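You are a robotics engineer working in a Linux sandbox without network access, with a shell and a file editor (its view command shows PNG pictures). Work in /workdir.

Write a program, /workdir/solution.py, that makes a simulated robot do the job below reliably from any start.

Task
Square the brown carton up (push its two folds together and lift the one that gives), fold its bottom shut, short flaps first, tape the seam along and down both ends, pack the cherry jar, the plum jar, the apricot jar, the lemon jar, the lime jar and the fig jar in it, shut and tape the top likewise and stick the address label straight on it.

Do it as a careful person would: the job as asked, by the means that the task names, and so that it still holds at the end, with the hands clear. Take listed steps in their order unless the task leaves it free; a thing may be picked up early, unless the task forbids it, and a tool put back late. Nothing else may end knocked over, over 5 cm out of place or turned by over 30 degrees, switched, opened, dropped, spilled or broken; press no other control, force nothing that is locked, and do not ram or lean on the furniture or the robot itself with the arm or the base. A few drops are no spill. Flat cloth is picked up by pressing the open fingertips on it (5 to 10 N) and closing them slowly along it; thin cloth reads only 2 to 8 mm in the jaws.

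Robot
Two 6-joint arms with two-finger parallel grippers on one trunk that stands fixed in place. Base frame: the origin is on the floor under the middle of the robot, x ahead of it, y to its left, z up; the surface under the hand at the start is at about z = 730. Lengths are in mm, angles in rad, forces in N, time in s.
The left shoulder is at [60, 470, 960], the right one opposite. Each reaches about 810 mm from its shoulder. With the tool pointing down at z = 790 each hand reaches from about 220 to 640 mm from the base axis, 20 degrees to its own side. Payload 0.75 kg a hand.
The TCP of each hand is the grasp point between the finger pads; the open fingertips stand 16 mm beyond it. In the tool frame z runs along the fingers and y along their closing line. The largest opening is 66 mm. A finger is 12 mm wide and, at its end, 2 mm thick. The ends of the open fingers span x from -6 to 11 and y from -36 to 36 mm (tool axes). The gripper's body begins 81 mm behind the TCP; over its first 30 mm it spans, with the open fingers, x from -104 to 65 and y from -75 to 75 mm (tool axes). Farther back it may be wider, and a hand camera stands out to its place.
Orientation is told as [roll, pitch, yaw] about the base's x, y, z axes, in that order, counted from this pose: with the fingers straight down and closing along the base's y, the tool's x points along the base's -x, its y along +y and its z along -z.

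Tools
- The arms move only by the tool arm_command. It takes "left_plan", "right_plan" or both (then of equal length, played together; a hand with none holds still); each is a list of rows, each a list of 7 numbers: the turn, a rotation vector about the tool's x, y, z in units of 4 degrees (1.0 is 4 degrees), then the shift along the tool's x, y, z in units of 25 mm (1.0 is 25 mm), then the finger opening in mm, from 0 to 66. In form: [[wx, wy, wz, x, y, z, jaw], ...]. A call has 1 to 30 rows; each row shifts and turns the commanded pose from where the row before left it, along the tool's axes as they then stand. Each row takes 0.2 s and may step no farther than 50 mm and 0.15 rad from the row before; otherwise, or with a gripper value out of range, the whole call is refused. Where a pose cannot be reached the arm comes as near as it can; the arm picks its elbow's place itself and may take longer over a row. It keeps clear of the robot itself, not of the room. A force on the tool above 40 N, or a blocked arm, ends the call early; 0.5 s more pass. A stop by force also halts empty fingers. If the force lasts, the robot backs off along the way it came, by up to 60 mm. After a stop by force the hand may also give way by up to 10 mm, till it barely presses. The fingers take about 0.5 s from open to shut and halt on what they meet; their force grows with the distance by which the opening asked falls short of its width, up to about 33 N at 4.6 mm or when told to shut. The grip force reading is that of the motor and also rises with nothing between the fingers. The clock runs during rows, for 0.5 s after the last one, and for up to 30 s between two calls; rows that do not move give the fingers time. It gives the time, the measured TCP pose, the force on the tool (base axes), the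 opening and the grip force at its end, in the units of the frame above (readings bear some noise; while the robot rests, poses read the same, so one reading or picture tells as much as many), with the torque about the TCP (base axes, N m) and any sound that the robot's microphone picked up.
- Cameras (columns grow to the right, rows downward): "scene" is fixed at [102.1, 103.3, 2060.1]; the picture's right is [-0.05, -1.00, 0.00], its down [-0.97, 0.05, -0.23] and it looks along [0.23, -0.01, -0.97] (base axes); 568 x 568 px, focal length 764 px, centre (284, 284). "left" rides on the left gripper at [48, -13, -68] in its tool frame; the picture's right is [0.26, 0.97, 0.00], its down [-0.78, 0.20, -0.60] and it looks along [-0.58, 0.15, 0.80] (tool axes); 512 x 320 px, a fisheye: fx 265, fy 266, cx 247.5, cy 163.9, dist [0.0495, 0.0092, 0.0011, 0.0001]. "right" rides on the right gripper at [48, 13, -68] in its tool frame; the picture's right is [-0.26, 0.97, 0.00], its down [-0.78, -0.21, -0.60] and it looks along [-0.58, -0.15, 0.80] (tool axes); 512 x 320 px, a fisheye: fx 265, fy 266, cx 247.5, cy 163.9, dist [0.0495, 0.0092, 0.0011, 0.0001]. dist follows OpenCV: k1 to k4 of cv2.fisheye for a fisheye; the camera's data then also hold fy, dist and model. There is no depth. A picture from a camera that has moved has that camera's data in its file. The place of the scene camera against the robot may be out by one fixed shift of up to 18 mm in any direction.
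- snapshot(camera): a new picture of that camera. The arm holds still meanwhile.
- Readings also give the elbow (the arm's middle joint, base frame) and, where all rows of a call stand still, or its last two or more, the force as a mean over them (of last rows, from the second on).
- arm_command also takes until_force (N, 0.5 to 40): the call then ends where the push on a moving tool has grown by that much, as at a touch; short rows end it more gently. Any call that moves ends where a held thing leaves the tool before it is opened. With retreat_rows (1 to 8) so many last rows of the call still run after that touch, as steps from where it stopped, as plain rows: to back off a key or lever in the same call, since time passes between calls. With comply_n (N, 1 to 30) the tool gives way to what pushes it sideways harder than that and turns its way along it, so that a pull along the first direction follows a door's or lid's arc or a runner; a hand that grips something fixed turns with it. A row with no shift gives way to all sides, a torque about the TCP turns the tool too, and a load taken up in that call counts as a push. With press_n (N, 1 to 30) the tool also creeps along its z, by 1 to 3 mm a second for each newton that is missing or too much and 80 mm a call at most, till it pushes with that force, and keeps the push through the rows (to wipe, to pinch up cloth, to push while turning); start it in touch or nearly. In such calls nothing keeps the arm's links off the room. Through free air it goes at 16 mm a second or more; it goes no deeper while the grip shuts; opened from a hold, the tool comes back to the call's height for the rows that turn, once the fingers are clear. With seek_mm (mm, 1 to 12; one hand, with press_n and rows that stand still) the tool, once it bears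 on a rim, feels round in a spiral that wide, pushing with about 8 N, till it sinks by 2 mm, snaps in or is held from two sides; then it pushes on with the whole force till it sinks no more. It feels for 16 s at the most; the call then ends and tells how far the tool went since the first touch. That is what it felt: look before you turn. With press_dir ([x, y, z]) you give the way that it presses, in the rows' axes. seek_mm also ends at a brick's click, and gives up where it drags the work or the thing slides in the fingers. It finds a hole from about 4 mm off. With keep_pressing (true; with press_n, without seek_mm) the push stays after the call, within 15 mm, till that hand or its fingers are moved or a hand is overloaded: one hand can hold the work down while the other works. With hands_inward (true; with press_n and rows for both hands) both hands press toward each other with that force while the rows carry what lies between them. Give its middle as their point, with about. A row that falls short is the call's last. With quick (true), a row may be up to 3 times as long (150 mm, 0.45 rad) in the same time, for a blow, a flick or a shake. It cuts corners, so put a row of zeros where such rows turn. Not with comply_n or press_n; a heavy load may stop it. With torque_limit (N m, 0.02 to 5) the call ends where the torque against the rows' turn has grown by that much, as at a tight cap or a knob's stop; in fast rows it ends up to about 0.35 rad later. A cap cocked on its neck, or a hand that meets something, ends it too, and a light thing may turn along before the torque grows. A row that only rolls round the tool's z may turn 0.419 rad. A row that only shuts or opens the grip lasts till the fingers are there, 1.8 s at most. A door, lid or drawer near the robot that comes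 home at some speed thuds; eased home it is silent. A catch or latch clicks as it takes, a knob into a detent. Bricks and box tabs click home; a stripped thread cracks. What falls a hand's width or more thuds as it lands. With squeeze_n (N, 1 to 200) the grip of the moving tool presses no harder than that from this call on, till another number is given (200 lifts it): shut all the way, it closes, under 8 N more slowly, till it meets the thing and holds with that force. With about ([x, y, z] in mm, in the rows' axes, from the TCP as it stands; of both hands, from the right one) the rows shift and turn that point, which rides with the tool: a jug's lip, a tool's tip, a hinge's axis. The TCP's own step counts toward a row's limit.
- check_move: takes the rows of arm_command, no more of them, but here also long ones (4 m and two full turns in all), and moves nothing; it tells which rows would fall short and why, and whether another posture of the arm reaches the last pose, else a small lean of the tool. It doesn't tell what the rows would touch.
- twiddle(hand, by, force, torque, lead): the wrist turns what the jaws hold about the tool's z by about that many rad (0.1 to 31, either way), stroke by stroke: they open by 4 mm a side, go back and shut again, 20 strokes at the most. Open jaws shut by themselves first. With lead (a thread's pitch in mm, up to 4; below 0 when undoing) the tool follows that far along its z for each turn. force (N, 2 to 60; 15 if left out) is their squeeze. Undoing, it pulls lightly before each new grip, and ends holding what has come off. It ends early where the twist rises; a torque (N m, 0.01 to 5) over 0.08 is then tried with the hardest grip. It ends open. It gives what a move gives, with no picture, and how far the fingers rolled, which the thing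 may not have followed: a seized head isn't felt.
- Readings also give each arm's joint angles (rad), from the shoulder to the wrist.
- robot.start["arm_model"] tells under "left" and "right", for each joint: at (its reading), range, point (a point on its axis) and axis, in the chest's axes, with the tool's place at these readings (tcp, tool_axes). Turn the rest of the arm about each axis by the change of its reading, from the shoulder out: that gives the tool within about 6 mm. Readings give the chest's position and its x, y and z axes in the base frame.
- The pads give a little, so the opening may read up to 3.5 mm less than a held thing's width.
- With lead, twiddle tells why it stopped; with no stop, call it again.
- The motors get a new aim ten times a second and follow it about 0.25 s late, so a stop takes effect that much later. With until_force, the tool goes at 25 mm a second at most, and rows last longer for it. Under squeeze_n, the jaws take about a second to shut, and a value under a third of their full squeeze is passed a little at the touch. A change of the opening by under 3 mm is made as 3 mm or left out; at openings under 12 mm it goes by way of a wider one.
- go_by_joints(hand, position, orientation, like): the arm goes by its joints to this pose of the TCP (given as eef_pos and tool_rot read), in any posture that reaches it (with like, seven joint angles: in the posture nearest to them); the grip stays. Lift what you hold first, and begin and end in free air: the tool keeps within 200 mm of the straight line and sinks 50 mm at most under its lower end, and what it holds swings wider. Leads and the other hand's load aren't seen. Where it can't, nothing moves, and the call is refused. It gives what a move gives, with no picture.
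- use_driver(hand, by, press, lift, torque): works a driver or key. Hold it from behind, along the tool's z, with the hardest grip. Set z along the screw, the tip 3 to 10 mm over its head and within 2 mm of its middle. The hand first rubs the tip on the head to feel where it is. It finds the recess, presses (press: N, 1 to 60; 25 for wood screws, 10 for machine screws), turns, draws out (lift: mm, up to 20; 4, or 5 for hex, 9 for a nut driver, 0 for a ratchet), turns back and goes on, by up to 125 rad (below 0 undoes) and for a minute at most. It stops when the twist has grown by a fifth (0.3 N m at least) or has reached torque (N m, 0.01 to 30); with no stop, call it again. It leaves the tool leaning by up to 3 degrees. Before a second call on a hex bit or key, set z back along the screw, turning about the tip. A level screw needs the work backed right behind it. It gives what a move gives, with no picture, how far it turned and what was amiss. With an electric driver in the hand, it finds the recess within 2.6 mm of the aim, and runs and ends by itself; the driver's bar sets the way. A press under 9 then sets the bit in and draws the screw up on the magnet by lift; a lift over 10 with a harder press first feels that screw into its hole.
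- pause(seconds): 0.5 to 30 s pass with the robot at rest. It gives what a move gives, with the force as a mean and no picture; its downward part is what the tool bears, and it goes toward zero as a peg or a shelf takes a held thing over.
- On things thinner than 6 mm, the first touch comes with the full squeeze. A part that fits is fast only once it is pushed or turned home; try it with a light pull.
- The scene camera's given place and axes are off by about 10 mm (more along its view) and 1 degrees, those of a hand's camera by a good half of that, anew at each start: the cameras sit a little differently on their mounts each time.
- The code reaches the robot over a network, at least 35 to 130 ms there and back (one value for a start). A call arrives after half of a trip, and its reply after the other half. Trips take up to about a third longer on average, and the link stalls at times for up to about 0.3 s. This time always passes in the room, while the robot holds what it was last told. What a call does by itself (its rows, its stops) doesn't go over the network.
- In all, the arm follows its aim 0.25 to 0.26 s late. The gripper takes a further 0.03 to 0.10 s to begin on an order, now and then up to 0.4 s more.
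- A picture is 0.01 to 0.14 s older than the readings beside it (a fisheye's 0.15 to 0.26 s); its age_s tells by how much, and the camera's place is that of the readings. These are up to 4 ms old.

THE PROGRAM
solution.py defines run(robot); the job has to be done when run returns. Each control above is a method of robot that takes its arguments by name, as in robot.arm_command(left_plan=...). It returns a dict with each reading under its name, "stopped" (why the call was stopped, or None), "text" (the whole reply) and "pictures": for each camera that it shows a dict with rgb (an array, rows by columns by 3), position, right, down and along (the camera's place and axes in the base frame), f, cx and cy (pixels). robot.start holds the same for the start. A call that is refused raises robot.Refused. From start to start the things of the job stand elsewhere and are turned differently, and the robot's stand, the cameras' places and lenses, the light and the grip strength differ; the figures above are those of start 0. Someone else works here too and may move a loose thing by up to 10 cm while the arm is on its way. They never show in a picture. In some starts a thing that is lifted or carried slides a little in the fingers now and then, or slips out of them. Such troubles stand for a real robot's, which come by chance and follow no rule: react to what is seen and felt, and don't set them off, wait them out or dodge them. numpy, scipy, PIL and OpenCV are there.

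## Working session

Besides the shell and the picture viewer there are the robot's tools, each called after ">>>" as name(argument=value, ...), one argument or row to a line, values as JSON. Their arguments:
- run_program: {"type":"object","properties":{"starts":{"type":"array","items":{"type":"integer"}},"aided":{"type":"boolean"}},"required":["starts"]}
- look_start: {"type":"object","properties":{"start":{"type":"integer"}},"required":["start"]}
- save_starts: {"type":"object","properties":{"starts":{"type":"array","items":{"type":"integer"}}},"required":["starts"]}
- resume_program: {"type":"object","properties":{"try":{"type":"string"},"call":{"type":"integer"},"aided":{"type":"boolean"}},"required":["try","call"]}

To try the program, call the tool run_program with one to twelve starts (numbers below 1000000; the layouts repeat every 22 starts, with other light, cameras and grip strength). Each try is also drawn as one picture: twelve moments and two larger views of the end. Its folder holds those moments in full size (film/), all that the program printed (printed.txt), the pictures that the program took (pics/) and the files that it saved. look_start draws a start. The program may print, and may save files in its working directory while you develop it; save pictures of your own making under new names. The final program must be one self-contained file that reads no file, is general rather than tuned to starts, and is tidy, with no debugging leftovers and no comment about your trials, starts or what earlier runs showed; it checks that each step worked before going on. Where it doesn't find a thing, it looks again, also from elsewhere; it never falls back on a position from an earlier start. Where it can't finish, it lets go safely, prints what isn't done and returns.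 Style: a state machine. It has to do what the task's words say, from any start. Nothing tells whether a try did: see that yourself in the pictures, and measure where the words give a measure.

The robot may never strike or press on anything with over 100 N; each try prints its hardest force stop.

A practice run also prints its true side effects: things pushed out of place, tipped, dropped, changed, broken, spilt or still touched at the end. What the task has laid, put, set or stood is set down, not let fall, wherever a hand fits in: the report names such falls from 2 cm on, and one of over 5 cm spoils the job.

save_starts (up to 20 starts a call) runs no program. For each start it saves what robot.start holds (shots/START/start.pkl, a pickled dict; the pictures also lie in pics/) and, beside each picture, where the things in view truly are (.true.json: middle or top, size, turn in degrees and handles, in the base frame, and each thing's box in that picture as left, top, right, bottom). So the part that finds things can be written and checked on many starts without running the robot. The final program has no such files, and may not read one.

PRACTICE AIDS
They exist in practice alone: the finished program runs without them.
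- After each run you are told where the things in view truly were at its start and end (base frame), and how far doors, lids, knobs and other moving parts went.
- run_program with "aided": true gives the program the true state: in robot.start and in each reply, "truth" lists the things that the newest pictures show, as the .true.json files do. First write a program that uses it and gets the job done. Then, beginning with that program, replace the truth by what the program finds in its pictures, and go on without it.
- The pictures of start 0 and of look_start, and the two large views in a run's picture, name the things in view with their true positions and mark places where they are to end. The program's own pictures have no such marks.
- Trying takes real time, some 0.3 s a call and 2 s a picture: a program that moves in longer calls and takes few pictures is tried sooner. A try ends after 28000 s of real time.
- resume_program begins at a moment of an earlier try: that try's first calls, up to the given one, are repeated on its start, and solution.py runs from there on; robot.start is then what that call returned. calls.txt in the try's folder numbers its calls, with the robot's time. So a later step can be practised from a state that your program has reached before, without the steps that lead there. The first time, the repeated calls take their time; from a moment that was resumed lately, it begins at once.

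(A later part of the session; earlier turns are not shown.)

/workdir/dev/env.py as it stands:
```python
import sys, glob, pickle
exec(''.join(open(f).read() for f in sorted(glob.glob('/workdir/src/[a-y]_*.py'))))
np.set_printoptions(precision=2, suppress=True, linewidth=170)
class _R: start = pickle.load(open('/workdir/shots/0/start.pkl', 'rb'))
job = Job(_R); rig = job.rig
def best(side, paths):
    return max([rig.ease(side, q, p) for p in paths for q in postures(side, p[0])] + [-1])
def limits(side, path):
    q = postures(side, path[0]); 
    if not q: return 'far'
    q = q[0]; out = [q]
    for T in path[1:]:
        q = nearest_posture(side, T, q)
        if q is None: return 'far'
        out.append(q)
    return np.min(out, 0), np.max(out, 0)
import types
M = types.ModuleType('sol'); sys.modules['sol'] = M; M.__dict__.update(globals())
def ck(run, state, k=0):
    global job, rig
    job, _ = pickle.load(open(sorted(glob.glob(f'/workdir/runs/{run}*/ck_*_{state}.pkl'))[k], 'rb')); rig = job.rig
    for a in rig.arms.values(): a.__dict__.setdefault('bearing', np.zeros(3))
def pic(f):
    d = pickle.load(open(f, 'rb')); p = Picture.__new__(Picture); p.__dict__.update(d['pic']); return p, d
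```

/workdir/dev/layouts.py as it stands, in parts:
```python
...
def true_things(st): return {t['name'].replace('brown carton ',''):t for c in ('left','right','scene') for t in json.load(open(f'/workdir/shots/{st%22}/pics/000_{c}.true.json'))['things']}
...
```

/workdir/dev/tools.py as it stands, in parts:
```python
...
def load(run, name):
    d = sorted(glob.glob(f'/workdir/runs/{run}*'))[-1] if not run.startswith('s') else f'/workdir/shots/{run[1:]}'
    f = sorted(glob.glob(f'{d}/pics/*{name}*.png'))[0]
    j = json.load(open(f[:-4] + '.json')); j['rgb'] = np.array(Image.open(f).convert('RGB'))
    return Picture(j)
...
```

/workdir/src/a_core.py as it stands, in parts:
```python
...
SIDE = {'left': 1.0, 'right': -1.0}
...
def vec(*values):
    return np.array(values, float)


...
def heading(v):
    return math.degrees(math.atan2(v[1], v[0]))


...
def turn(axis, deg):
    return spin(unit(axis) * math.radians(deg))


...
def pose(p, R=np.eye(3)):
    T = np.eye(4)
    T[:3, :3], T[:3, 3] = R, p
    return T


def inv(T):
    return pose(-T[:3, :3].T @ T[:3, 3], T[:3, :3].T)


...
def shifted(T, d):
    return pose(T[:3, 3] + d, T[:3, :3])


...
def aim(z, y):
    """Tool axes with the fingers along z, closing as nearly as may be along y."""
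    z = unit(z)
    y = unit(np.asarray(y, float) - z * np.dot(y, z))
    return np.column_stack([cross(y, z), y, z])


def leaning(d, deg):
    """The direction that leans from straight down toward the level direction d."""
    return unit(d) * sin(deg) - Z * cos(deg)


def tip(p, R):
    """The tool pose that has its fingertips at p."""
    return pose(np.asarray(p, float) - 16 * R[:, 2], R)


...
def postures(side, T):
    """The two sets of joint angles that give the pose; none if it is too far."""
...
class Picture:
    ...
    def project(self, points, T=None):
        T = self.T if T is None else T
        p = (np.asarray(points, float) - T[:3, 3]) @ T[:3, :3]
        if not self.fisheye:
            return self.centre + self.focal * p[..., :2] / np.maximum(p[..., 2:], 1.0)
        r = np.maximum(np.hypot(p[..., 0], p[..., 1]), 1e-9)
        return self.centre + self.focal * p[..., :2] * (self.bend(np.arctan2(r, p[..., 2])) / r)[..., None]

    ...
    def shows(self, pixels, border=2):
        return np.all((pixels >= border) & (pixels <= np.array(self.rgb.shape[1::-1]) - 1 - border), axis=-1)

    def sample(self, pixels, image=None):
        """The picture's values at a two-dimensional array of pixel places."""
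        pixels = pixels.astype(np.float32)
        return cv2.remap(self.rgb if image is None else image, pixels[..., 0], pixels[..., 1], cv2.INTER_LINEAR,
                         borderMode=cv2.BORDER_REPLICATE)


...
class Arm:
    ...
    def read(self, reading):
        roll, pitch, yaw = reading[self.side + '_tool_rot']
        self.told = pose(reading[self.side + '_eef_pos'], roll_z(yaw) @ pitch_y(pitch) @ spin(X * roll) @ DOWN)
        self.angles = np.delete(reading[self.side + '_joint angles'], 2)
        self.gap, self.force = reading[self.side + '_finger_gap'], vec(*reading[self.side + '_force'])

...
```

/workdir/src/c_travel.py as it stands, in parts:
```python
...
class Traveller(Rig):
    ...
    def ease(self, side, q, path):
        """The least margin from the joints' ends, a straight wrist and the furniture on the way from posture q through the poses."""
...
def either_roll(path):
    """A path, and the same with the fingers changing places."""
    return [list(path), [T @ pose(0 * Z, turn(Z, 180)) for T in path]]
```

```bash
cd /workdir && cat src/b_jars.py; cat dev/tools.py dev/layouts.py dev/x2.py dev/x3.py; ls runs/070_start0 | head -30
```

```text
# ---------------------------------------------------------------- finding the jars

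JARS = ('cherry', 'plum', 'apricot', 'lemon', 'lime', 'fig')
LID_COLOURS = {'cherry': (0.72, 0.13, 0.16), 'plum': (0.40, 0.20, 0.55), 'apricot': (0.95, 0.48, 0.14),
               'lemon': (0.92, 0.78, 0.16), 'lime': (0.30, 0.58, 0.20), 'fig': (0.40, 0.25, 0.19)}
JAR_RADIUS, LID_RADIUS, JAR_HEIGHT = 24.0, 23.0, 46.0
LID_LEVEL = TABLE + JAR_HEIGHT


def balanced(picture):
    """The picture with the table's colour made 1, 1, 1."""
    if not hasattr(picture, 'white'):
        rgb = picture.rgb[::4, ::4].reshape(-1, 3).astype(float) + 1
        pale = rgb[rgb.min(1) > 0.72 * rgb.max(1)]
        pale = pale if len(pale) > 100 else rgb
        picture.white = np.median(pale[pale.sum(1) >= np.percentile(pale.sum(1), 70)], axis=0)
    return (picture.rgb / picture.white).astype(np.float32)


def plan_view(picture, low, high, z, step):
    """The picture as it lies on a level: its colours, where it shows anything, and the points."""
    xs, ys = np.meshgrid(np.arange(low[0], high[0], step), np.arange(low[1], high[1], step), indexing='ij')
    points = np.stack([xs, ys, np.full(xs.shape, z)], -1)
    pixels = picture.project(points)
    sight = points - picture.T[:3, 3]
    steep = -sight[..., 2] > 0.42 * np.linalg.norm(sight, axis=-1)
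    return picture.sample(pixels, balanced(picture)), picture.shows(pixels) & steep, points


def lid_candidates(picture, low, high, z):
    """Places where an even, coloured disc of a lid's size stands out from all that is round it."""
    step = 2.0
    colours, shown, points = plan_view(picture, low, high, z, step)
    image = np.log(cv2.GaussianBlur(colours, (0, 0), 0.8) + 0.08)
    disc = cv2.circle(np.zeros((19, 19), np.float32), (9, 9), 9, 1.0, -1)
    disc /= disc.sum()
    mean = cv2.filter2D(image, -1, disc)
    spread = np.sqrt(np.maximum(cv2.filter2D(image * image, -1, disc) - mean * mean, 0).sum(-1))
    contrast = [np.linalg.norm(np.roll(image, np.round(14 * level(a)[:2]).astype(int), (0, 1)) - mean, axis=-1)
                for a in range(0, 360, 20)]
    score = np.percentile(contrast, 15, axis=0) / (spread + 0.04) * shown * (np.ptp(mean, axis=-1) > 0.06)
    peaks = (score == cv2.dilate(score, np.ones((15, 15), np.uint8))) & (score > 1.0)
    return points[peaks][np.argsort(-score[peaks])[:14]]


def trace_lid(picture, centre):
    """Fit the lid's rim near a guess. Gives its middle and its colour, or None."""
    image = balanced(picture)
    angles = np.radians(np.arange(0, 360, 9))
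    ways = np.stack([np.cos(angles), np.sin(angles), 0 * angles], -1)
    terms = np.stack([np.cos(angles), np.sin(angles), 1 + 0 * angles, np.cos(2 * angles), np.sin(2 * angles)], -1)
    radii = np.arange(12, 34, 0.5)
    for _ in range(3):
        pixels = picture.project(centre + ways[:, None] * radii[:, None])
        profile = picture.sample(pixels, image)
        colour = np.median(profile[:, :6].reshape(-1, 3), axis=0)
        change = np.linalg.norm(profile - colour, axis=-1) / np.linalg.norm(colour)
        slope = cv2.GaussianBlur(np.gradient(change, axis=1), (7, 1), 1.0)
        onset = radii[np.argmax(slope / (0.12 + change) * np.exp(-0.5 * ((radii - LID_RADIUS) / 7) ** 2), axis=1), None]
        slope = np.where(np.abs(radii - onset - 1) <= 3, slope, 0)
        peak = np.maximum(slope - 0.6 * slope.max(1, keepdims=True), 1e-9)
        rim = peak @ radii / peak.sum(1)
        seen = picture.shows(pixels[:, 24]) & (slope.max(1) > 0.006)
        weight = seen.astype(float)
        for _ in range(6):
            normal = terms.T * weight @ terms + np.diag([0.01, 0.01, 0.01, 3, 3])
            fit = np.linalg.solve(normal, terms.T * weight @ rim)
            miss = rim - terms @ fit
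            weight = seen / (1 + (miss / 0.8) ** 2)
        centre = centre + vec(fit[0], fit[1], 0)
    if np.mean(seen & (np.abs(miss) < 1.3)) > 0.72 and 19.5 < fit[2] < 26.5 and np.hypot(*fit[:2]) < 2:
        return centre, colour
    return None


def lid_name(colour):
    """The jar whose lid has this colour, in any light and under any glare; None if there is none."""
    misses = {}
    for name, paint in LID_COLOURS.items():
        parts = np.column_stack([paint, np.ones(3)])
        light, glare = np.linalg.lstsq(parts, colour, rcond=None)[0]
        light, glare = np.clip(light, 0.3, 1.5), np.clip(glare, -0.08, 0.4)
        misses[name] = np.linalg.norm(parts @ (light, glare) - colour) / np.ptp(colour) + 0.1 * abs(math.log(light))
    name = min(misses, key=misses.get)
    return name if misses[name] < 0.3 and np.ptp(colour) > 0.05 else None


def find_lids(picture, low=(170, -380), high=(760, 480), z=LID_LEVEL):
    """The lids that a picture shows, as (name, middle)."""
    found = []
    for guess in lid_candidates(picture, low, high, z):
        lid = trace_lid(picture, guess)
        if lid and lid_name(lid[1]) and all(np.linalg.norm(lid[0] - other) > 20 for _, other in found):
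            found.append((lid_name(lid[1]), lid[0]))
    return found


def bare_spots(picture):
    """Places on the table, at the level of a lid, where the picture shows room for a jar."""
    colours, shown, points = plan_view(picture, (190, -350), (700, 430), TABLE, 5.0)
    bare = shown & (colours.min(2) > 0.5) & (np.ptp(colours, axis=2) < 0.14)
    room = cv2.distanceTransform(np.pad(bare, 1).astype(np.uint8), cv2.DIST_L2, 5)[1:-1, 1:-1] * 5
    return points[::3, ::3][room[::3, ::3] > 44] + JAR_HEIGHT * Z


# ---------------------------------------------------------------- calibration

JOINT_DOUBT = np.radians([1.5, 0.5, 0.7, 4.0, 0.7, 5.0])
MOUNT_DOUBT = vec(5, 5, 12, 0.008, 0.008, 0.008)
SCENE_DOUBT = vec(14, 14, 24, 0.016, 0.016, 0.016)
FINGER_CORNERS = {'left': np.array([[8, -35, 16], [8, 32.5, 16]]), 'right': np.array([[8, -32.5, 16], [8, 35, 16]])}


def finger_corners(pictures):
    """The pixels of the open fingers' far corners. The fingers are what stays dark in all of a hand's pictures."""
    light = np.max([balanced(picture).max(2) for picture in pictures], axis=0)
    light = cv2.resize(cv2.GaussianBlur(light, (0, 0), 0.7), None, fx=4, fy=4, interpolation=cv2.INTER_LINEAR)
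    dark = cv2.morphologyEx((light < 0.6 * np.median(light[:600, 700:1300])).astype(np.uint8), cv2.MORPH_OPEN, np.ones((3, 3)))
    _, parts = cv2.connectedComponents(dark)
    corners = []
    for root, outward in ((parts[720:, 40:360], vec(0.6, -0.8)), (parts[720:, 1680:2000], vec(-0.6, -0.8))):
        if not root.any():
            raise Trouble('the fingers do not show in the hand camera')
        pixels = (np.argwhere(parts == np.bincount(root[root > 0]).argmax())[:, ::-1] + 0.5) / 4 - 0.5
        reach = pixels @ outward
        corners.append(pixels[reach > reach.max() - 1.5].mean(0))
    return np.array(corners)


def adjust(rig, sightings, corners, jars, noise):
    """Fit the joints' offsets, the cameras' mounts and the jars' places to (picture, jar, pixel) sightings."""
    names = list(jars)
    pictures = list(dict.fromkeys(picture for picture, _, _ in sightings))
    doubt = np.concatenate([JOINT_DOUBT, MOUNT_DOUBT] * 2 + [SCENE_DOUBT, np.full(2 * len(names), 60.0)])

    def misses(x):
        v = x * doubt
        for arm, part in zip(rig.arms.values(), v[:24].reshape(2, 12)):
            arm.offset, arm.mount = part[:6], pose(part[6:9], spin(part[9:]))
        rig.scene_shift = pose(v[24:27], spin(v[27:30]))
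        for picture in pictures:
            rig.place(picture)
        places = {name: jars[name] + (*shift, 0) for name, shift in zip(names, v[30:].reshape(-1, 2))}
        miss = [picture.project(places[name]) - pixel for picture, name, pixel in sightings]
        for picture, pixels in corners:
            side = picture.camera
            miss += list((picture.project(FINGER_CORNERS[side], MOUNT[side] @ rig[side].mount) - pixels) / 5)
        return np.array(miss), places

    def residuals(x, scale):
        miss = misses(x)[0] / scale
        size = np.linalg.norm(miss, axis=1, keepdims=True) + 1e-9
        return np.concatenate([(miss * np.sqrt(4 * np.log1p(size ** 2 / 4)) / size).ravel(), x])

    x = np.zeros(len(doubt))
    for scale in (8 * noise, 3 * noise, noise):
        x = least_squares(residuals, x, args=(scale,), max_nfev=15, ftol=1e-4).x
    miss, places = misses(x)
    return places, np.linalg.norm(miss, axis=1)


def calibrate(rig, pictures):
    """Learn the errors of both arms and of all cameras from the lids in many pictures. Gives the jars' places."""
    seen = [(picture, name, middle) for picture in pictures for name, middle in find_lids(picture)]
    jars = {name: np.median([middle for _, other, middle in seen if other == name], axis=0)
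            for name in JARS if sum(other == name for _, other, _ in seen) >= 2}
    if len(jars) < 4:
        raise Trouble('too few jars in view to calibrate the arms')
    by_hand = [[picture for picture in pictures if picture.camera == side] for side in SIDE]
    corners = [(views[0], finger_corners(views)) for views in by_hand]
    jars, _ = adjust(rig, [(p, name, p.project(middle)) for p, name, middle in seen if name in jars], corners, jars, 1.0)
    for picture in pictures:
        rig.place(picture)
    lids = [(picture, name, trace_lid(picture, jars[name])) for picture in pictures for name in jars]
    sightings = [(picture, name, picture.project(lid[0])) for picture, name, lid in lids if lid]
    jars, miss = adjust(rig, sightings, corners, jars, 0.6)
    for side in SIDE:
        if sum(m < 1.5 and picture.camera == side for m, (picture, _, _) in zip(miss, sightings)) < 10:
            raise Trouble(f'too few sightings to calibrate the {side} arm')
    rig.miss = miss
    return jars
import sys, json, glob, os
sys.path.insert(0, '/workdir/dev')
from lib import *
from PIL import Image, ImageDraw
def load(run, name):
    d = sorted(glob.glob(f'/workdir/runs/{run}*'))[-1] if not run.startswith('s') else f'/workdir/shots/{run[1:]}'
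    f = sorted(glob.glob(f'{d}/pics/*{name}*.png'))[0]
    j = json.load(open(f[:-4] + '.json')); j['rgb'] = np.array(Image.open(f).convert('RGB'))
    return Picture(j)
def plan(p, x0, x1, y0, y1, z, s=3, grid=20, F=np.eye(4)):
    xs = np.arange(x0, x1, 1 / s); ys = np.arange(y1, y0, -1 / s)
    P = np.stack([*np.meshgrid(xs, ys), np.full((len(ys), len(xs)), z)], -1)
    im = Image.fromarray(p.sample(apply(F, P))).point(lambda v: 255 * (v / 255) ** 0.65); d = ImageDraw.Draw(im)
    for x in range(int(np.ceil(x0 / grid) * grid), x1, grid):
        for y in range(int(np.ceil(y0 / grid) * grid), y1, grid):
            d.ellipse([(x - x0) * s - 1, (y1 - y) * s - 1, (x - x0) * s + 1, (y1 - y) * s + 1], fill=(0, 255, 255))
        d.text(((x - x0) * s - 8, 0), str(x), fill=(0, 0, 255))
    for y in range(int(np.ceil(y0 / grid) * grid), y1, grid): d.text((0, (y1 - y) * s - 5), str(y), fill=(0, 0, 255))
    return im
def tile(ims, cols, name='a'):
    ims = [Image.fromarray(i) if isinstance(i, np.ndarray) else i for i in ims]
    w = max(i.size[0] for i in ims); h = max(i.size[1] for i in ims)
    W = Image.new('RGB', (w * cols, h * ((len(ims) + cols - 1) // cols)))
    for k, i in enumerate(ims): W.paste(i, (w * (k % cols), h * (k // cols)))
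    W.save(f'/workdir/v/{name}.png')
import json,glob,numpy as np,math
from PIL import Image,ImageDraw
def true_things(st): return {t['name'].replace('brown carton ',''):t for c in ('left','right','scene') for t in json.load(open(f'/workdir/shots/{st%22}/pics/000_{c}.true.json'))['things']}
def flat(st):
    t=true_things(st)['inside']; yaw=t['yaw']+90; a=np.array([math.cos(math.radians(yaw)),math.sin(math.radians(yaw))]); b=np.array([-a[1],a[0]])
    return np.array(t['top'][:2])+50*a-75*b,yaw,a,b
if __name__=='__main__':
    W=Image.new('RGB',(6*300,4*230),'white'); s=0.3
    for st in range(22):
        im=Image.new('RGB',(296,226),(235,235,235)); d=ImageDraw.Draw(im); P=lambda p:((680-p[1])*s,(800-p[0])*s)
        c,yaw,a,b=flat(st); T=true_things(st)
        d.polygon([P(c+i*131*a+j*180*b) for i,j in((1,1),(1,-1),(-1,-1),(-1,1))],fill=(190,140,90))
        for k,t in T.items():
            if 'jar' in k: x,y=P(t['centre']); d.ellipse([x-24*s,y-24*s,x+24*s,y+24*s],fill='red'); d.text((x-4,y-5),k[:2],fill='black')
            if 'label' in k: x,y=P(t['centre']); d.rectangle([x-60*s,y-75*s,x+60*s,y+45*s],outline='black')
            if 'gun' in k: x,y=P(t['centre']); d.ellipse([x-60*s,y-60*s,x+60*s,y+60*s],outline='blue')
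        for x in(200,400,600): d.line([P((x,680)),P((x,-300))],fill=(150,150,255))
        for y in(-200,0,200,400): d.line([P((800,y)),P((100,y))],fill=(150,150,255) if y else 'green')
        d.text((2,2),f'{st} c{c.round().astype(int).tolist()} yaw{yaw}',fill='black')
        W.paste(im,(300*(st%6),230*(st//6)))
    W.save('v/a.png')

def _inspect(self):
    rig, c = self.rig, self.carton
    for end, side in ((1, 'left'), (-1, 'right')):
        target = apply(c.T, [105 * end, 0, -25]); opts = []
        for az in (0, 20, -20, 40, -40, 60, -60):
            for el in (35, 50):
                d = -(turn(Z, az) @ c.u * end * cos(el) + Z * sin(el))
                for r in range(0, 360, 45):
                    opts.append((abs(az) + el, viewpoint(side, target, d, 190, turn(d, r) @ cross(d, Z))))
        for cost, T in sorted(opts, key=lambda o: o[0]):
            if rig.can(side, [[T]], 0.1) and min(rig.clearance(side, q) for q in postures(side, T)) > 10:
                rig.begin(66, **{side: [[T]]}); rig.picture(side); print('view', cost); break
        rig.park()
    return 'end'
Job.inspect = _inspect

def _roll(self, stages, tilt, mm=7):
    g = self.rig; QU = []
    for stage in stages:
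        hand, push = self.roller(stage, tilt); g.heard = set(); g.move(left=between(g['left'].aimed, hand, 4), push=push, mm=mm, deg=4)
        B = inv(true_carton(g, self.carton).T) @ true_gun(g, g['left'].at[:3, :3] @ self.gun_grip[:3, :3])
        txt = ''.join(l[6:] for l in g.reading['text'].split('\n') if l.startswith('heard'))
        A = inv(self.carton.T) @ g['left'].at @ self.gun_grip
        print(f"   {_ints(stage[:3])} -> {_ints(B[:3,3])} h{math.degrees(math.atan2(-B[2, 0], -B[0, 0])):.0f} ax{_ints(57 * B[[0, 2], 2])} rigid{_ints(A[:3,3])} g{g['left'].gap:.1f}{txt}".replace(', ', ','))
Job.roll = _roll
_l2 = Rig.call
def _quiet(self, name, **a):
    import io, contextlib
    b = io.StringIO()
    with contextlib.redirect_stdout(b): r = _l2(self, name, **a)
    if 'heard' not in b.getvalue(): print(b.getvalue(), end='')
    return r
Rig.call = _quiet
calls.txt
ck_293_return_gun.pkl
ck_300_end.pkl
film
film.png
p_188_scene.pkl
p_190_left.pkl
p_233_scene.pkl
p_240_left.pkl
p_248_scene.pkl
p_250_left.pkl
p_293_scene.pkl
p_300_scene.pkl
pics
printed.txt
solution.py
```

View /workdir/start0/pics/000_scene.png

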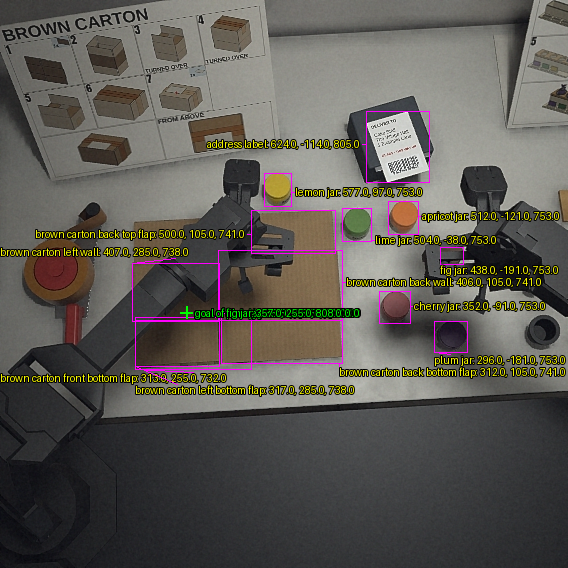

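```bash
cd /workdir && ls runs/070_start0/film runs/070_start0/pics; tail -30 runs/070_start0/printed.txt; python3 -c "
import json
d=json.load(open('shots/0/pics/000_scene.true.json'))
for t in d['things']: print({k:v for k,v in t.items() if k not in ('box',)})
print([k for k in d])
"
```

```text
runs/070_start0/film:
00_349s.png
01_350s.png
02_350s.png
03_394s.png
04_415s.png
05_423s.png
06_446s.png
07_446s.png
08_470s.png
09_516s.png
10_536s.png
11_536s.png

runs/070_start0/pics:
238_scene.json
238_scene.png
239_scene.json
239_scene.png
241_left.json
241_left.png
287_scene.json
287_scene.png
294_left.json
294_left.png
303_scene.json
303_scene.png
305_left.json
305_left.png
350_scene.json
350_scene.png
357_scene.json
357_scene.png
  [434] aimed L e[-1,-1,2] 1d F[1,7,-4] g22 S[355,51,28,0,90,90,90,90] t[-0.0,0.0,916.84] roller[-166,-72,38] h97 ax[2,-19]
  [446] held L e[-2,-3,3] 1d F[0,3,-5] g22 R e[3,-1,-2] 0d F[-8,-8,23] g30 S[356,51,28,0,90,90,90,90] t[0.0,0.0,916.93] roller[-167,-72,40] h97 ax[2,-19]
  [446] look S[356,51,28,0,90,90,90,90] t[-0.0,0.0,917.0]
  grip [154, 36, 110] [0, -40, 1]
   [-165,40,97] -> [-165,-2,39] h97 ax[0,-4] rigid[-164,-2,40] g21.6
   [-130,-60,97] -> [-130,-6,-59] h97 ax[0,-5] rigid[-131,-3,-58] g21.6
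   [-120,-60,97] -> [-119,-6,-59] h97 ax[0,-5] rigid[-112,-3,-55] g22.0
   [-120,-40,97] -> [-118,-6,-41] h97 ax[0,-5] rigid[-110,-3,-37] g22.0 rip
   [-120,0,97] -> [-118,-5,-1] h97 ax[0,-5] rigid[-110,-1,3] g22.0 rip
   [-126,14,97] -> [-123,-5,13] h96 ax[0,-5] rigid[-120,-1,15] g22.0
   [-116,30,92] -> [-117,-5,29] h91 ax[0,-5] rigid[-113,-1,32] g21.6
   [-95,24,92] -> [-96,-4,22] h91 ax[0,-5] rigid[-92,1,24] g21.6
   [-95,14,92] -> [-100,-5,15] h91 ax[1,-5] rigid[-97,-3,17] g21.6 rip
   [-93,14,92] -> [-97,-7,14] h92 ax[0,-5] rigid[-96,-4,16] g21.6
   [-70,14,92] -> [-76,-2,15] h91 ax[0,-4] rigid[-76,-2,16] g21.6 rip
   [0,14,86] -> [-1,-4,15] h86 ax[0,-4] rigid[-4,-3,15] g21.6 rip,rip
   [112,14,80] -> [123,7,-8] h81 ax[1,-1] rigid[119,7,-7] g21.6 rip,rip,rip
   [128,14,63] -> [137,-2,0] h65 ax[0,-4] rigid[134,4,6] g21.6
   [134,-2,42] -> [136,1,-20] h43 ax[0,-4] rigid[137,5,-15] g21.6
   [130,-7,30] -> [130,-2,-27] h31 ax[0,-4] rigid[131,3,-22] g21.6
   [120,-7,30] -> [123,2,-22] h33 ax[1,-3] rigid[113,-2,-4] g22.4 rip
   [120,-40,30] -> [122,6,-48] h34 ax[3,-3] rigid[111,-3,-28] g22.8 rip
   [120,-62,30] -> [123,6,-71] h34 ax[3,-3] rigid[111,-3,-50] g22.8
   [120,-60,56] -> [131,7,-58] h59 ax[1,-2] rigid[108,-6,-43] g22.8
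   [150,-45,50] -> [169,10,-52] h57 ax[2,-1] rigid[149,-2,-37] g22.8 snap
   [150,70,50] -> [169,15,63] h57 ax[3,-1] rigid[149,2,79] g22.8
  [516] look S[357,52,28,0,90,90,90,90] t[0.0,-0.0,916.82]
return_gun @293
  [527] down L e[3,-3,2] 1d F[0,0,4] g22 S[354,52,27,0,90,90,90,90] t[0.0,-0.01,917.11] roller[387,265,-161] h177 ax[3,57]
  [535] look S[356,52,28,0,90,90,90,90] t[0.0,0.0,916.96]
{'name': 'cherry jar', 'centre': [352.0, -91.0, 753.0], 'size': [48.0, 48.0, 46.0], 'yaw': 42.0, 'tilt': 0, 'foot_top_z': [730.0, 776.0]}
{'name': 'brown carton inside', 'top': [357.0, 255.0, 808.0], 'size': [198.0, 138.0], 'yaw': -90.0}
{'name': 'plum jar', 'centre': [296.0, -181.0, 753.0], 'size': [48.0, 48.0, 46.0], 'yaw': 144.0, 'tilt': 0, 'foot_top_z': [730.0, 776.0]}
{'name': 'apricot jar', 'centre': [512.0, -121.0, 753.0], 'size': [48.0, 48.0, 46.0], 'yaw': -179.0, 'tilt': 0, 'foot_top_z': [730.0, 776.0]}
{'name': 'lemon jar', 'centre': [577.0, 97.0, 753.0], 'size': [48.0, 48.0, 46.0], 'yaw': -28.0, 'tilt': 0, 'foot_top_z': [730.0, 776.0]}
{'name': 'lime jar', 'centre': [504.0, -38.0, 753.0], 'size': [48.0, 48.0, 46.0], 'yaw': -81.0, 'tilt': 0, 'foot_top_z': [730.0, 776.0]}
{'name': 'fig jar', 'centre': [438.0, -191.0, 753.0], 'size': [48.0, 48.0, 46.0], 'yaw': 176.0, 'tilt': 0, 'foot_top_z': [730.0, 776.0]}
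{'name': 'address label', 'centre': [624.0, -114.0, 805.0], 'size': [76.0, 114.0, 0.0], 'yaw': -76.0, 'tilt': 0, 'foot_top_z': [804.0, 806.0]}
{'name': 'brown carton back wall', 'centre': [406.0, 105.0, 741.0], 'moves': 'turns', 'axis': [-1.0, 0.0, 0.0], 'pivot': [406.0, 0.0, 739.0], 'now': 178.0, 'shut_open': [90.0, 0.0]}
{'name': 'brown carton back bottom flap', 'centre': [312.0, 105.0, 741.0], 'handles': [[282.0, 72.0, 741.0]], 'moves': 'turns', 'axis': [0.0, -1.0, 0.0], 'pivot': [350.0, 105.0, 741.0], 'now': 0.0, 'shut_open': [90.0, 0.0]}
{'name': 'brown carton right wall', 'centre': [406.0, 75.0, 734.0], 'moves': 'turns', 'axis': [-1.0, 0.0, 0.0], 'pivot': [406.0, 150.0, 733.0], 'now': 2.0, 'shut_open': [90.0, 0.0]}
{'name': 'brown carton right bottom flap', 'centre': [316.0, 75.0, 734.0], 'handles': [[286.0, 99.0, 734.0]], 'moves': 'turns', 'axis': [0.0, 1.0, -0.03], 'pivot': [354.0, 75.0, 734.0], 'now': -0.0, 'shut_open': [90.0, 0.0]}
{'name': 'brown carton back top flap', 'centre': [500.0, 105.0, 741.0], 'handles': [[530.0, 105.0, 741.0]], 'moves': 'turns', 'axis': [0.0, 1.0, 0.0], 'pivot': [462.0, 105.0, 741.0], 'now': 0.0, 'shut_open': [90.0, 0.0]}
{'name': 'brown carton left wall', 'centre': [407.0, 285.0, 738.0], 'moves': 'turns', 'axis': [-1.0, 0.0, 0.0], 'pivot': [407.0, 210.0, 739.0], 'now': 2.0, 'shut_open': [90.0, 0.0]}
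{'name': 'brown carton front bottom flap', 'centre': [313.0, 255.0, 732.0], 'handles': [[283.0, 289.0, 732.0]], 'moves': 'turns', 'axis': [0.0, 1.0, 0.0], 'pivot': [351.0, 255.0, 732.0], 'now': 0.0, 'shut_open': [90.0, 0.0]}
{'name': 'brown carton left bottom flap', 'centre': [317.0, 285.0, 738.0], 'handles': [[287.0, 262.0, 739.0]], 'moves': 'turns', 'axis': [0.0, -1.0, 0.03], 'pivot': [355.0, 285.0, 738.0], 'now': 0.0, 'shut_open': [90.0, 0.0]}
['time_s', 'things']
```

```bash
cd /workdir && cat > dev/t_flip.py <<'E'
exec(open('/workdir/dev/env.py').read())
import itertools
def hands(side, start, end, way, mid, l0=50, l1=50, n=12):
    out = []
    for t in np.linspace(0, 1, n + 1):
        x, y, yaw = vec(*start) + t * (vec(*end) - start)
        z = np.interp(t, (0, .15, .85, 1), (832, 915, 915, 815))
        C = pose([x, y, z], turn(Z, yaw) @ turn(Y, way * 180 * t))
        phi = np.interp(t, (0, .5, 1), (90 - l0, mid, l1 - 90))
        s = SIDE[side]
        out.append(C @ tip(77 * s * Y, aim(leaning(-s * Y, 90 - phi), s * X)))
    return out
for start, end in (((345, 60, 27), (325, 38, 46)), ((345, 60, 27), (345, 40, 27)), ((360, 60, 36), (325, 38, 46)), ((360, 60, 36), (360, 20, 36))):
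  for way in (1, -1):
    for side in SIDE:
        res = []
        for mid in (-40, -20, 0, 20, 40):
            for k, p in enumerate(either_roll(hands(side, start, end, way, mid))):
                for j, q in enumerate(postures(side, p[0])):
                    res.append((round(rig.ease(side, q, p), 2), mid, k, j))
        print(start, end, way, side, sorted(res)[::-1][:4])
E
timeout 300 python3 dev/t_flip.py
```

```text
(345, 60, 27) (325, 38, 46) 1 left [(np.float64(0.09), 40, 1, 1), (np.float64(0.09), 20, 1, 1), (np.float64(0.09), 0, 1, 1), (np.float64(0.09), -20, 1, 1)]
(345, 60, 27) (325, 38, 46) 1 right [(np.float64(0.24), -20, 0, 0), (np.float64(0.24), -40, 1, 1), (np.float64(0.24), -40, 0, 0), (np.float64(0.23), -20, 1, 1)]
(345, 60, 27) (325, 38, 46) -1 left [(np.float64(-0.49), 40, 0, 1), (np.float64(-0.49), 20, 0, 1), (np.float64(-0.49), 0, 0, 1), (np.float64(-0.49), -20, 0, 1)]
(345, 60, 27) (325, 38, 46) -1 right [(np.float64(0.14), 40, 1, 0), (np.float64(0.12), 20, 1, 0), (np.float64(0.06), 40, 0, 1), (np.float64(0.02), 20, 0, 1)]
(345, 60, 27) (345, 40, 27) 1 left [(np.float64(0.19), 40, 1, 1), (np.float64(0.19), 20, 1, 1), (np.float64(0.19), 0, 1, 1), (np.float64(0.19), -20, 1, 1)]
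(345, 60, 27) (345, 40, 27) 1 right [(0.35, -40, 0, 0), (np.float64(0.34), -20, 0, 0), (np.float64(0.33), -40, 1, 1), (np.float64(0.3), -20, 1, 1)]
(345, 60, 27) (345, 40, 27) -1 left [(np.float64(0.12), 20, 0, 1), (np.float64(0.12), 0, 0, 1), (np.float64(0.12), -20, 0, 1), (np.float64(0.12), -40, 0, 1)]
(345, 60, 27) (345, 40, 27) -1 right [(0.35, 40, 1, 0), (0.35, 20, 1, 0), (np.float64(0.32), 40, 0, 1), (np.float64(0.3), 0, 1, 0)]
(360, 60, 36) (325, 38, 46) 1 left [(np.float64(-0.08), 40, 1, 1), (np.float64(-0.08), 20, 1, 1), (np.float64(-0.08), 0, 1, 1), (np.float64(-0.08), -20, 1, 1)]
(360, 60, 36) (325, 38, 46) 1 right [(np.float64(0.13), -40, 1, 1), (np.float64(0.13), -40, 0, 0), (np.float64(0.08), -20, 1, 1), (np.float64(0.08), -20, 0, 0)]
(360, 60, 36) (325, 38, 46) -1 left [(np.float64(-0.49), 40, 0, 1), (np.float64(-0.49), 20, 0, 1), (np.float64(-0.49), 0, 0, 1), (np.float64(-0.49), -20, 0, 1)]
(360, 60, 36) (325, 38, 46) -1 right [(np.float64(0.09), 40, 1, 0), (np.float64(0.04), 20, 1, 0), (np.float64(0.02), 40, 0, 1), (np.float64(-0.03), 20, 0, 1)]
(360, 60, 36) (360, 20, 36) 1 left [(np.float64(-0.0), 40, 0, 1), (np.float64(-0.0), 20, 0, 1), (np.float64(-0.0), 0, 0, 1), (np.float64(-0.0), -20, 0, 1)]
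(360, 60, 36) (360, 20, 36) 1 right [(np.float64(0.15), -40, 1, 1), (np.float64(0.15), -40, 0, 0), (np.float64(0.12), -20, 0, 0), (np.float64(0.1), -20, 1, 1)]
(360, 60, 36) (360, 20, 36) -1 left [(np.float64(-0.17), 40, 0, 1), (np.float64(-0.17), 20, 0, 1), (np.float64(-0.17), 0, 0, 1), (np.float64(-0.17), -20, 0, 1)]
(360, 60, 36) (360, 20, 36) -1 right [(np.float64(0.22), 40, 1, 0), (np.float64(0.17), 20, 1, 0), (np.float64(0.13), 40, 0, 1), (np.float64(0.09), 20, 0, 1)]
```

```bash
cd /workdir && cat > dev/t_flip.py <<'E'
exec(open('/workdir/dev/env.py').read())
import itertools
def hands(side, start, end, way, mid, rho, l0=50, l1=50, n=8):
    out = []
    for t in np.linspace(0, 1, n + 1):
        x, y, yaw = vec(*start) + t * (vec(*end) - start)
        z = np.interp(t, (0, .15, .85, 1), (832, 915, 915, 815))
        C = pose([x, y, z], turn(Z, yaw) @ turn(Y, way * 180 * t + rho))
        phi = np.interp(t, (0, .5, 1), (90 - l0, mid, l1 - 90))
        s = SIDE[side]
        out.append(C @ tip(77 * s * Y, aim(leaning(-s * Y, 90 - phi), s * X)))
    return out
for start, end in (((345, 60, 27), (345, 40, 27)), ((360, 60, 36), (325, 38, 46)), ((360, 60, 36), (360, 20, 36))):
  for way in (1, -1):
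    for side in SIDE:
        res = []
        for rho in (-40, -20, 0, 20, 40):
          for mid in (-30, 0, 30):
            for k, p in enumerate(either_roll(hands(side, start, end, way, mid, rho))):
                for j, q in enumerate(postures(side, p[0])):
                    res.append((round(float(rig.ease(side, q, p)), 2), rho, mid, k, j))
        print(start, end, way, side, sorted(res)[::-1][:5])
E
timeout 300 python3 dev/t_flip.py
```

```text
(345, 60, 27) (345, 40, 27) 1 left [(0.35, 40, -30, 1, 1), (0.35, 20, 0, 1, 1), (0.34, 20, -30, 1, 1), (0.33, 40, 0, 1, 1), (0.23, -20, 30, 0, 1)]
(345, 60, 27) (345, 40, 27) 1 right [(0.35, 0, -30, 0, 0), (0.35, -20, -30, 0, 0), (0.34, -20, 0, 0, 0), (0.32, 0, -30, 1, 1), (0.32, -20, -30, 1, 1)]
(345, 60, 27) (345, 40, 27) -1 left [(0.35, 40, 30, 0, 1), (0.35, 20, 0, 0, 1), (0.34, 40, 0, 0, 1), (0.34, 20, 30, 0, 1), (0.3, -20, 0, 1, 1)]
(345, 60, 27) (345, 40, 27) -1 right [(0.35, 0, 30, 1, 0), (0.35, -20, 30, 1, 0), (0.35, -20, 0, 1, 0), (0.31, 0, 30, 0, 1), (0.31, -20, 30, 0, 1)]
(360, 60, 36) (325, 38, 46) 1 left [(0.21, 40, 0, 1, 1), (0.21, 40, -30, 1, 1), (0.16, 20, 0, 1, 1), (0.16, 20, -30, 1, 1), (0.08, 20, 30, 1, 1)]
(360, 60, 36) (325, 38, 46) 1 right [(0.16, -20, -30, 1, 1), (0.16, -20, -30, 0, 0), (0.11, 0, -30, 1, 1), (0.11, 0, -30, 0, 0), (0.08, -40, 0, 1, 1)]
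(360, 60, 36) (325, 38, 46) -1 left [(0.03, -20, 30, 1, 1), (0.03, -20, 0, 1, 1), (0.03, -20, -30, 1, 1), (-0.14, -40, 0, 1, 1), (-0.14, -40, -30, 1, 1)]
(360, 60, 36) (325, 38, 46) -1 right [(0.14, -20, 30, 1, 0), (0.08, 0, 30, 1, 0), (0.08, -20, 30, 0, 1), (0.05, -20, 0, 1, 0), (0.02, 0, 30, 0, 1)]
(360, 60, 36) (360, 20, 36) 1 left [(0.35, 40, 0, 1, 1), (0.35, 20, 0, 1, 1), (0.31, 20, -30, 1, 1), (0.3, 40, -30, 1, 1), (0.22, -20, 30, 0, 1)]
(360, 60, 36) (360, 20, 36) 1 right [(0.19, -20, -30, 1, 1), (0.19, -20, -30, 0, 0), (0.14, 0, -30, 1, 1), (0.14, 0, -30, 0, 0), (0.13, -20, 0, 0, 0)]
(360, 60, 36) (360, 20, 36) -1 left [(0.35, 40, 0, 0, 1), (0.35, 20, 0, 0, 1), (0.33, 40, 30, 0, 1), (0.31, -20, 0, 1, 1), (0.3, 20, 30, 0, 1)]
(360, 60, 36) (360, 20, 36) -1 right [(0.23, -20, 30, 1, 0), (0.2, 0, 30, 1, 0), (0.16, -20, 30, 0, 1), (0.15, -20, 0, 1, 0), (0.13, 0, 30, 0, 1)]
```

```bash
cd /workdir && cat > dev/t_gun.py <<'E'
exec(open('/workdir/dev/env.py').read())
sys.path.insert(0, '/workdir/dev'); from layouts import true_things
def grip(d): return pose([0, 0, -4], turn(Y, -d) @ turn(X, 180)) @ pose([182, -32, 0])
for st in range(22):
    t = true_things(st).get('red tape gun')
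    if not t: print(st, 'none'); continue
    R = turn(Z, t['yaw']); c = np.array(t['centre']); h = np.array(t['handles'][0])
    R = min((turn(Z, t['yaw'] + a) for a in (0, 180)), key=lambda R: np.linalg.norm(R @ vec(-93.4, -18.3, 0) - (h - c)))
    G = pose(c + R @ vec(141.5, -50.5, 0), R); out = []
    for d in (0, 15, 25, 34):
        g = G @ inv(grip(d)); p = [shifted(g, 190 * Z), shifted(g, 45 * Z), g]
        out.append([round(float(rig.ease('left', q, p)), 2) for q in postures('left', p[0])])
    print(st, np.round(G[:2, 3]), round(heading(R[:, 0])), np.round(g[:2, 3]), out, 'q4', round(postures('left', g)[0][4], 2))
E
timeout 300 python3 dev/t_gun.py; grep -h "grip \[" runs/0[56]*/printed.txt runs/070*/printed.txt | head -40
```

```text
0 none
1 none
2 none
3 none
4 none
5 none
6 none
7 none
8 none
9 none
10 none
11 none
12 none
13 none
14 none
15 none
16 none
17 none
18 none
19 none
20 none
21 none
  grip [184, 36, 17] [-1, -7, 2]
  grip [185, 36, 11] [-1, -6, 1]
  grip [179, 36, 13] [-1, -7, 2]
  grip [173, 36, 52] [6, -18, 3]
  grip [173, 36, 52] [6, -18, 3]
  grip [176, 36, 45] [0, -17, 2]
  grip [176, 36, 45] [0, -17, 2]
  grip [176, 36, 45] [0, -17, 2]
  grip [176, 36, 45] [0, -17, 2]
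  grip [176, 36, 45] [0, -17, 2]
  grip [176, 36, 45] [0, -17, 2]
  grip [153, 35, 112] [0, -40, 1]
  grip [154, 36, 110] [0, -40, 1]
```

```bash
cd /workdir && python3 - <<'E'
import sys; sys.path.insert(0,'dev')
from layouts import true_things
for st in range(22):
    T=true_things(st); print(st, [(k,v['centre'],v['yaw']) for k,v in T.items() if 'gun' in k or 'tape' in k], len(T))
E
python3 - <<'E'
import sys; sys.path.insert(0,'/workdir/dev')
from PIL import Image
W=Image.new('RGB',(6*260,4*260))
for st in range(22):
    im=Image.open(f'/workdir/shots/{st}/pics/000_scene.png').crop((0,170,260,430)).point(lambda v:255*(v/255)**0.7)
    W.paste(im,(260*(st%6),260*(st//6)))
W.save('/workdir/v/a.png')
E
```

```text
0 [] 16
1 [] 16
2 [] 15
3 [] 16
4 [] 14
5 [] 16
6 [] 16
7 [] 16
8 [] 16
9 [] 15
10 [] 14
11 [] 15
12 [] 16
13 [] 16
14 [] 16
15 [] 16
16 [] 14
17 [] 16
18 [] 16
19 [] 16
20 [] 16
21 [] 15
```

View /workdir/v/a.png

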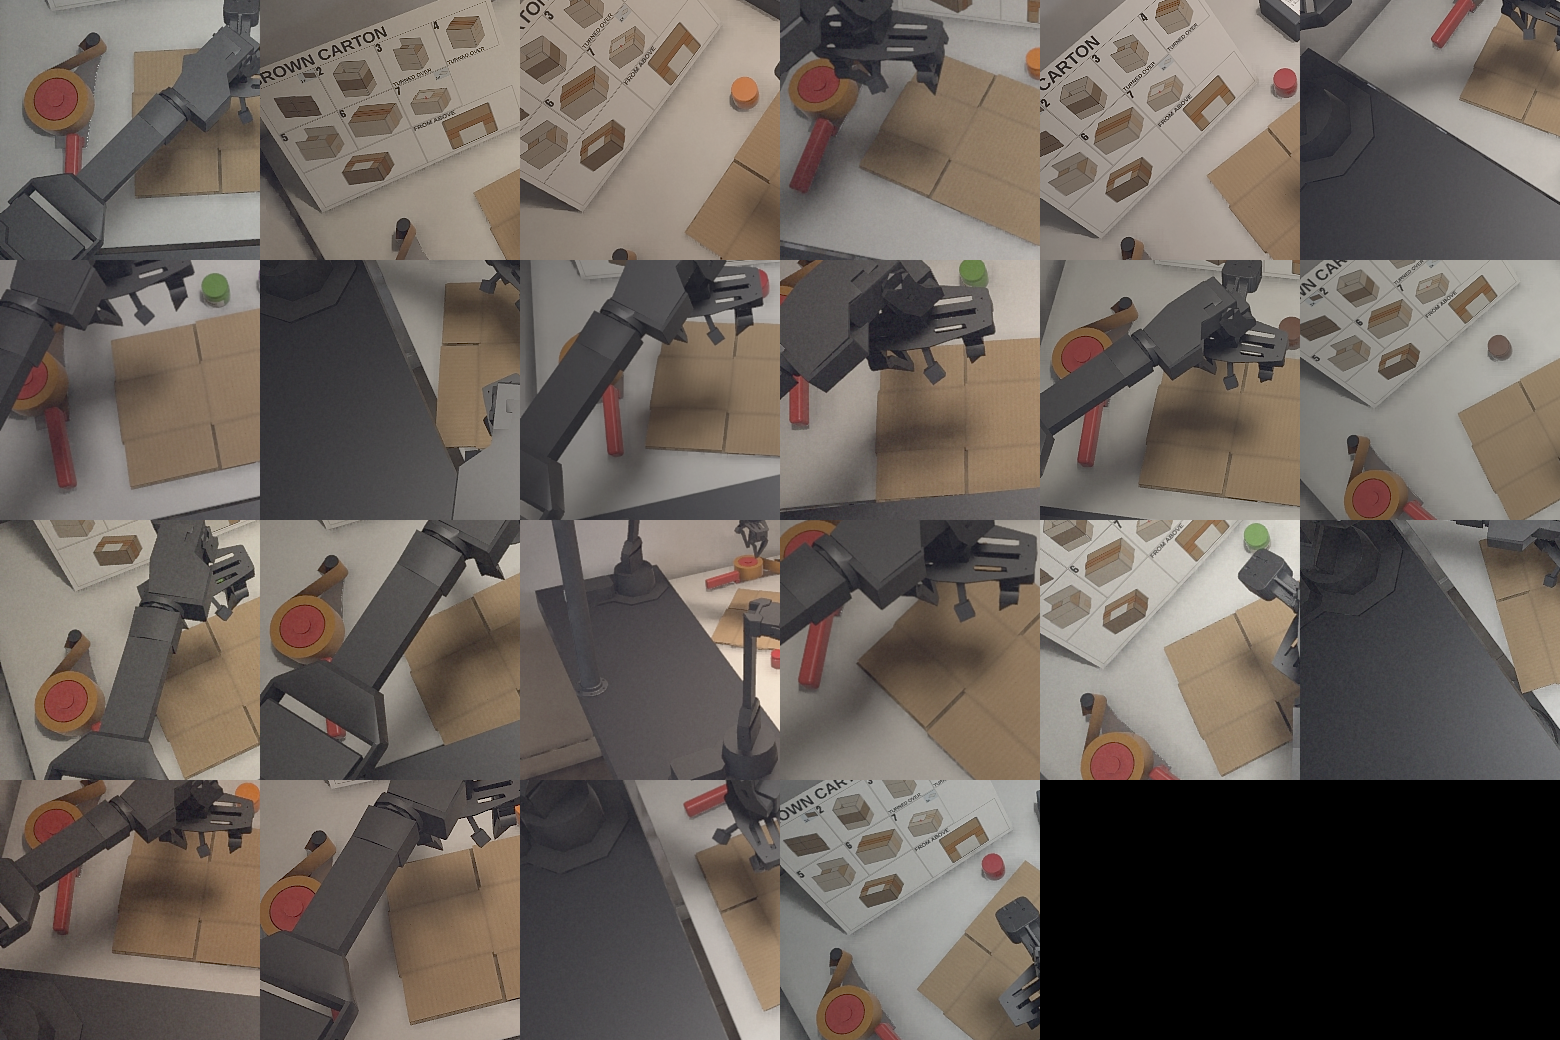

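```bash
cd /workdir && cat > dev/t_plan.py <<'E'
exec(open('/workdir/dev/env.py').read())
from PIL import Image, ImageDraw
W = Image.new('RGB', (5 * 385, 5 * 235))
for st in range(22):
    s = pickle.load(open(f'/workdir/shots/{st}/start.pkl', 'rb')); p = Picture('scene', s['pictures']['scene'])
    xs, ys = np.meshgrid(np.arange(800, 100, -3.), np.arange(750, -400, -3.), indexing='ij')
    px = p.project(np.stack([xs, ys, np.full(xs.shape, 750.)], -1)); im = p.sample(px) * p.shows(px)[..., None]
    im = Image.fromarray(im.astype(np.uint8)).point(lambda v: 255 * (v / 255) ** 0.7); d = ImageDraw.Draw(im)
    for x in (200, 400, 600): d.line([(0, (800 - x) / 3), (20, (800 - x) / 3)], fill='cyan')
    for y in (600, 400, 200, 0): d.line([((750 - y) / 3, 215), ((750 - y) / 3, 235)], fill='cyan')
    d.text((30, 2), f'{st} {p.T[:3,3].round().astype(int).tolist()} f{p.focal[0]:.0f} {p.rgb.shape[1]}', fill='yellow')
    W.paste(im, (385 * (st % 5), 235 * (st // 5)))
W.save('/workdir/v/a.png')
E
python3 dev/t_plan.py
```

```text
(no output)
```

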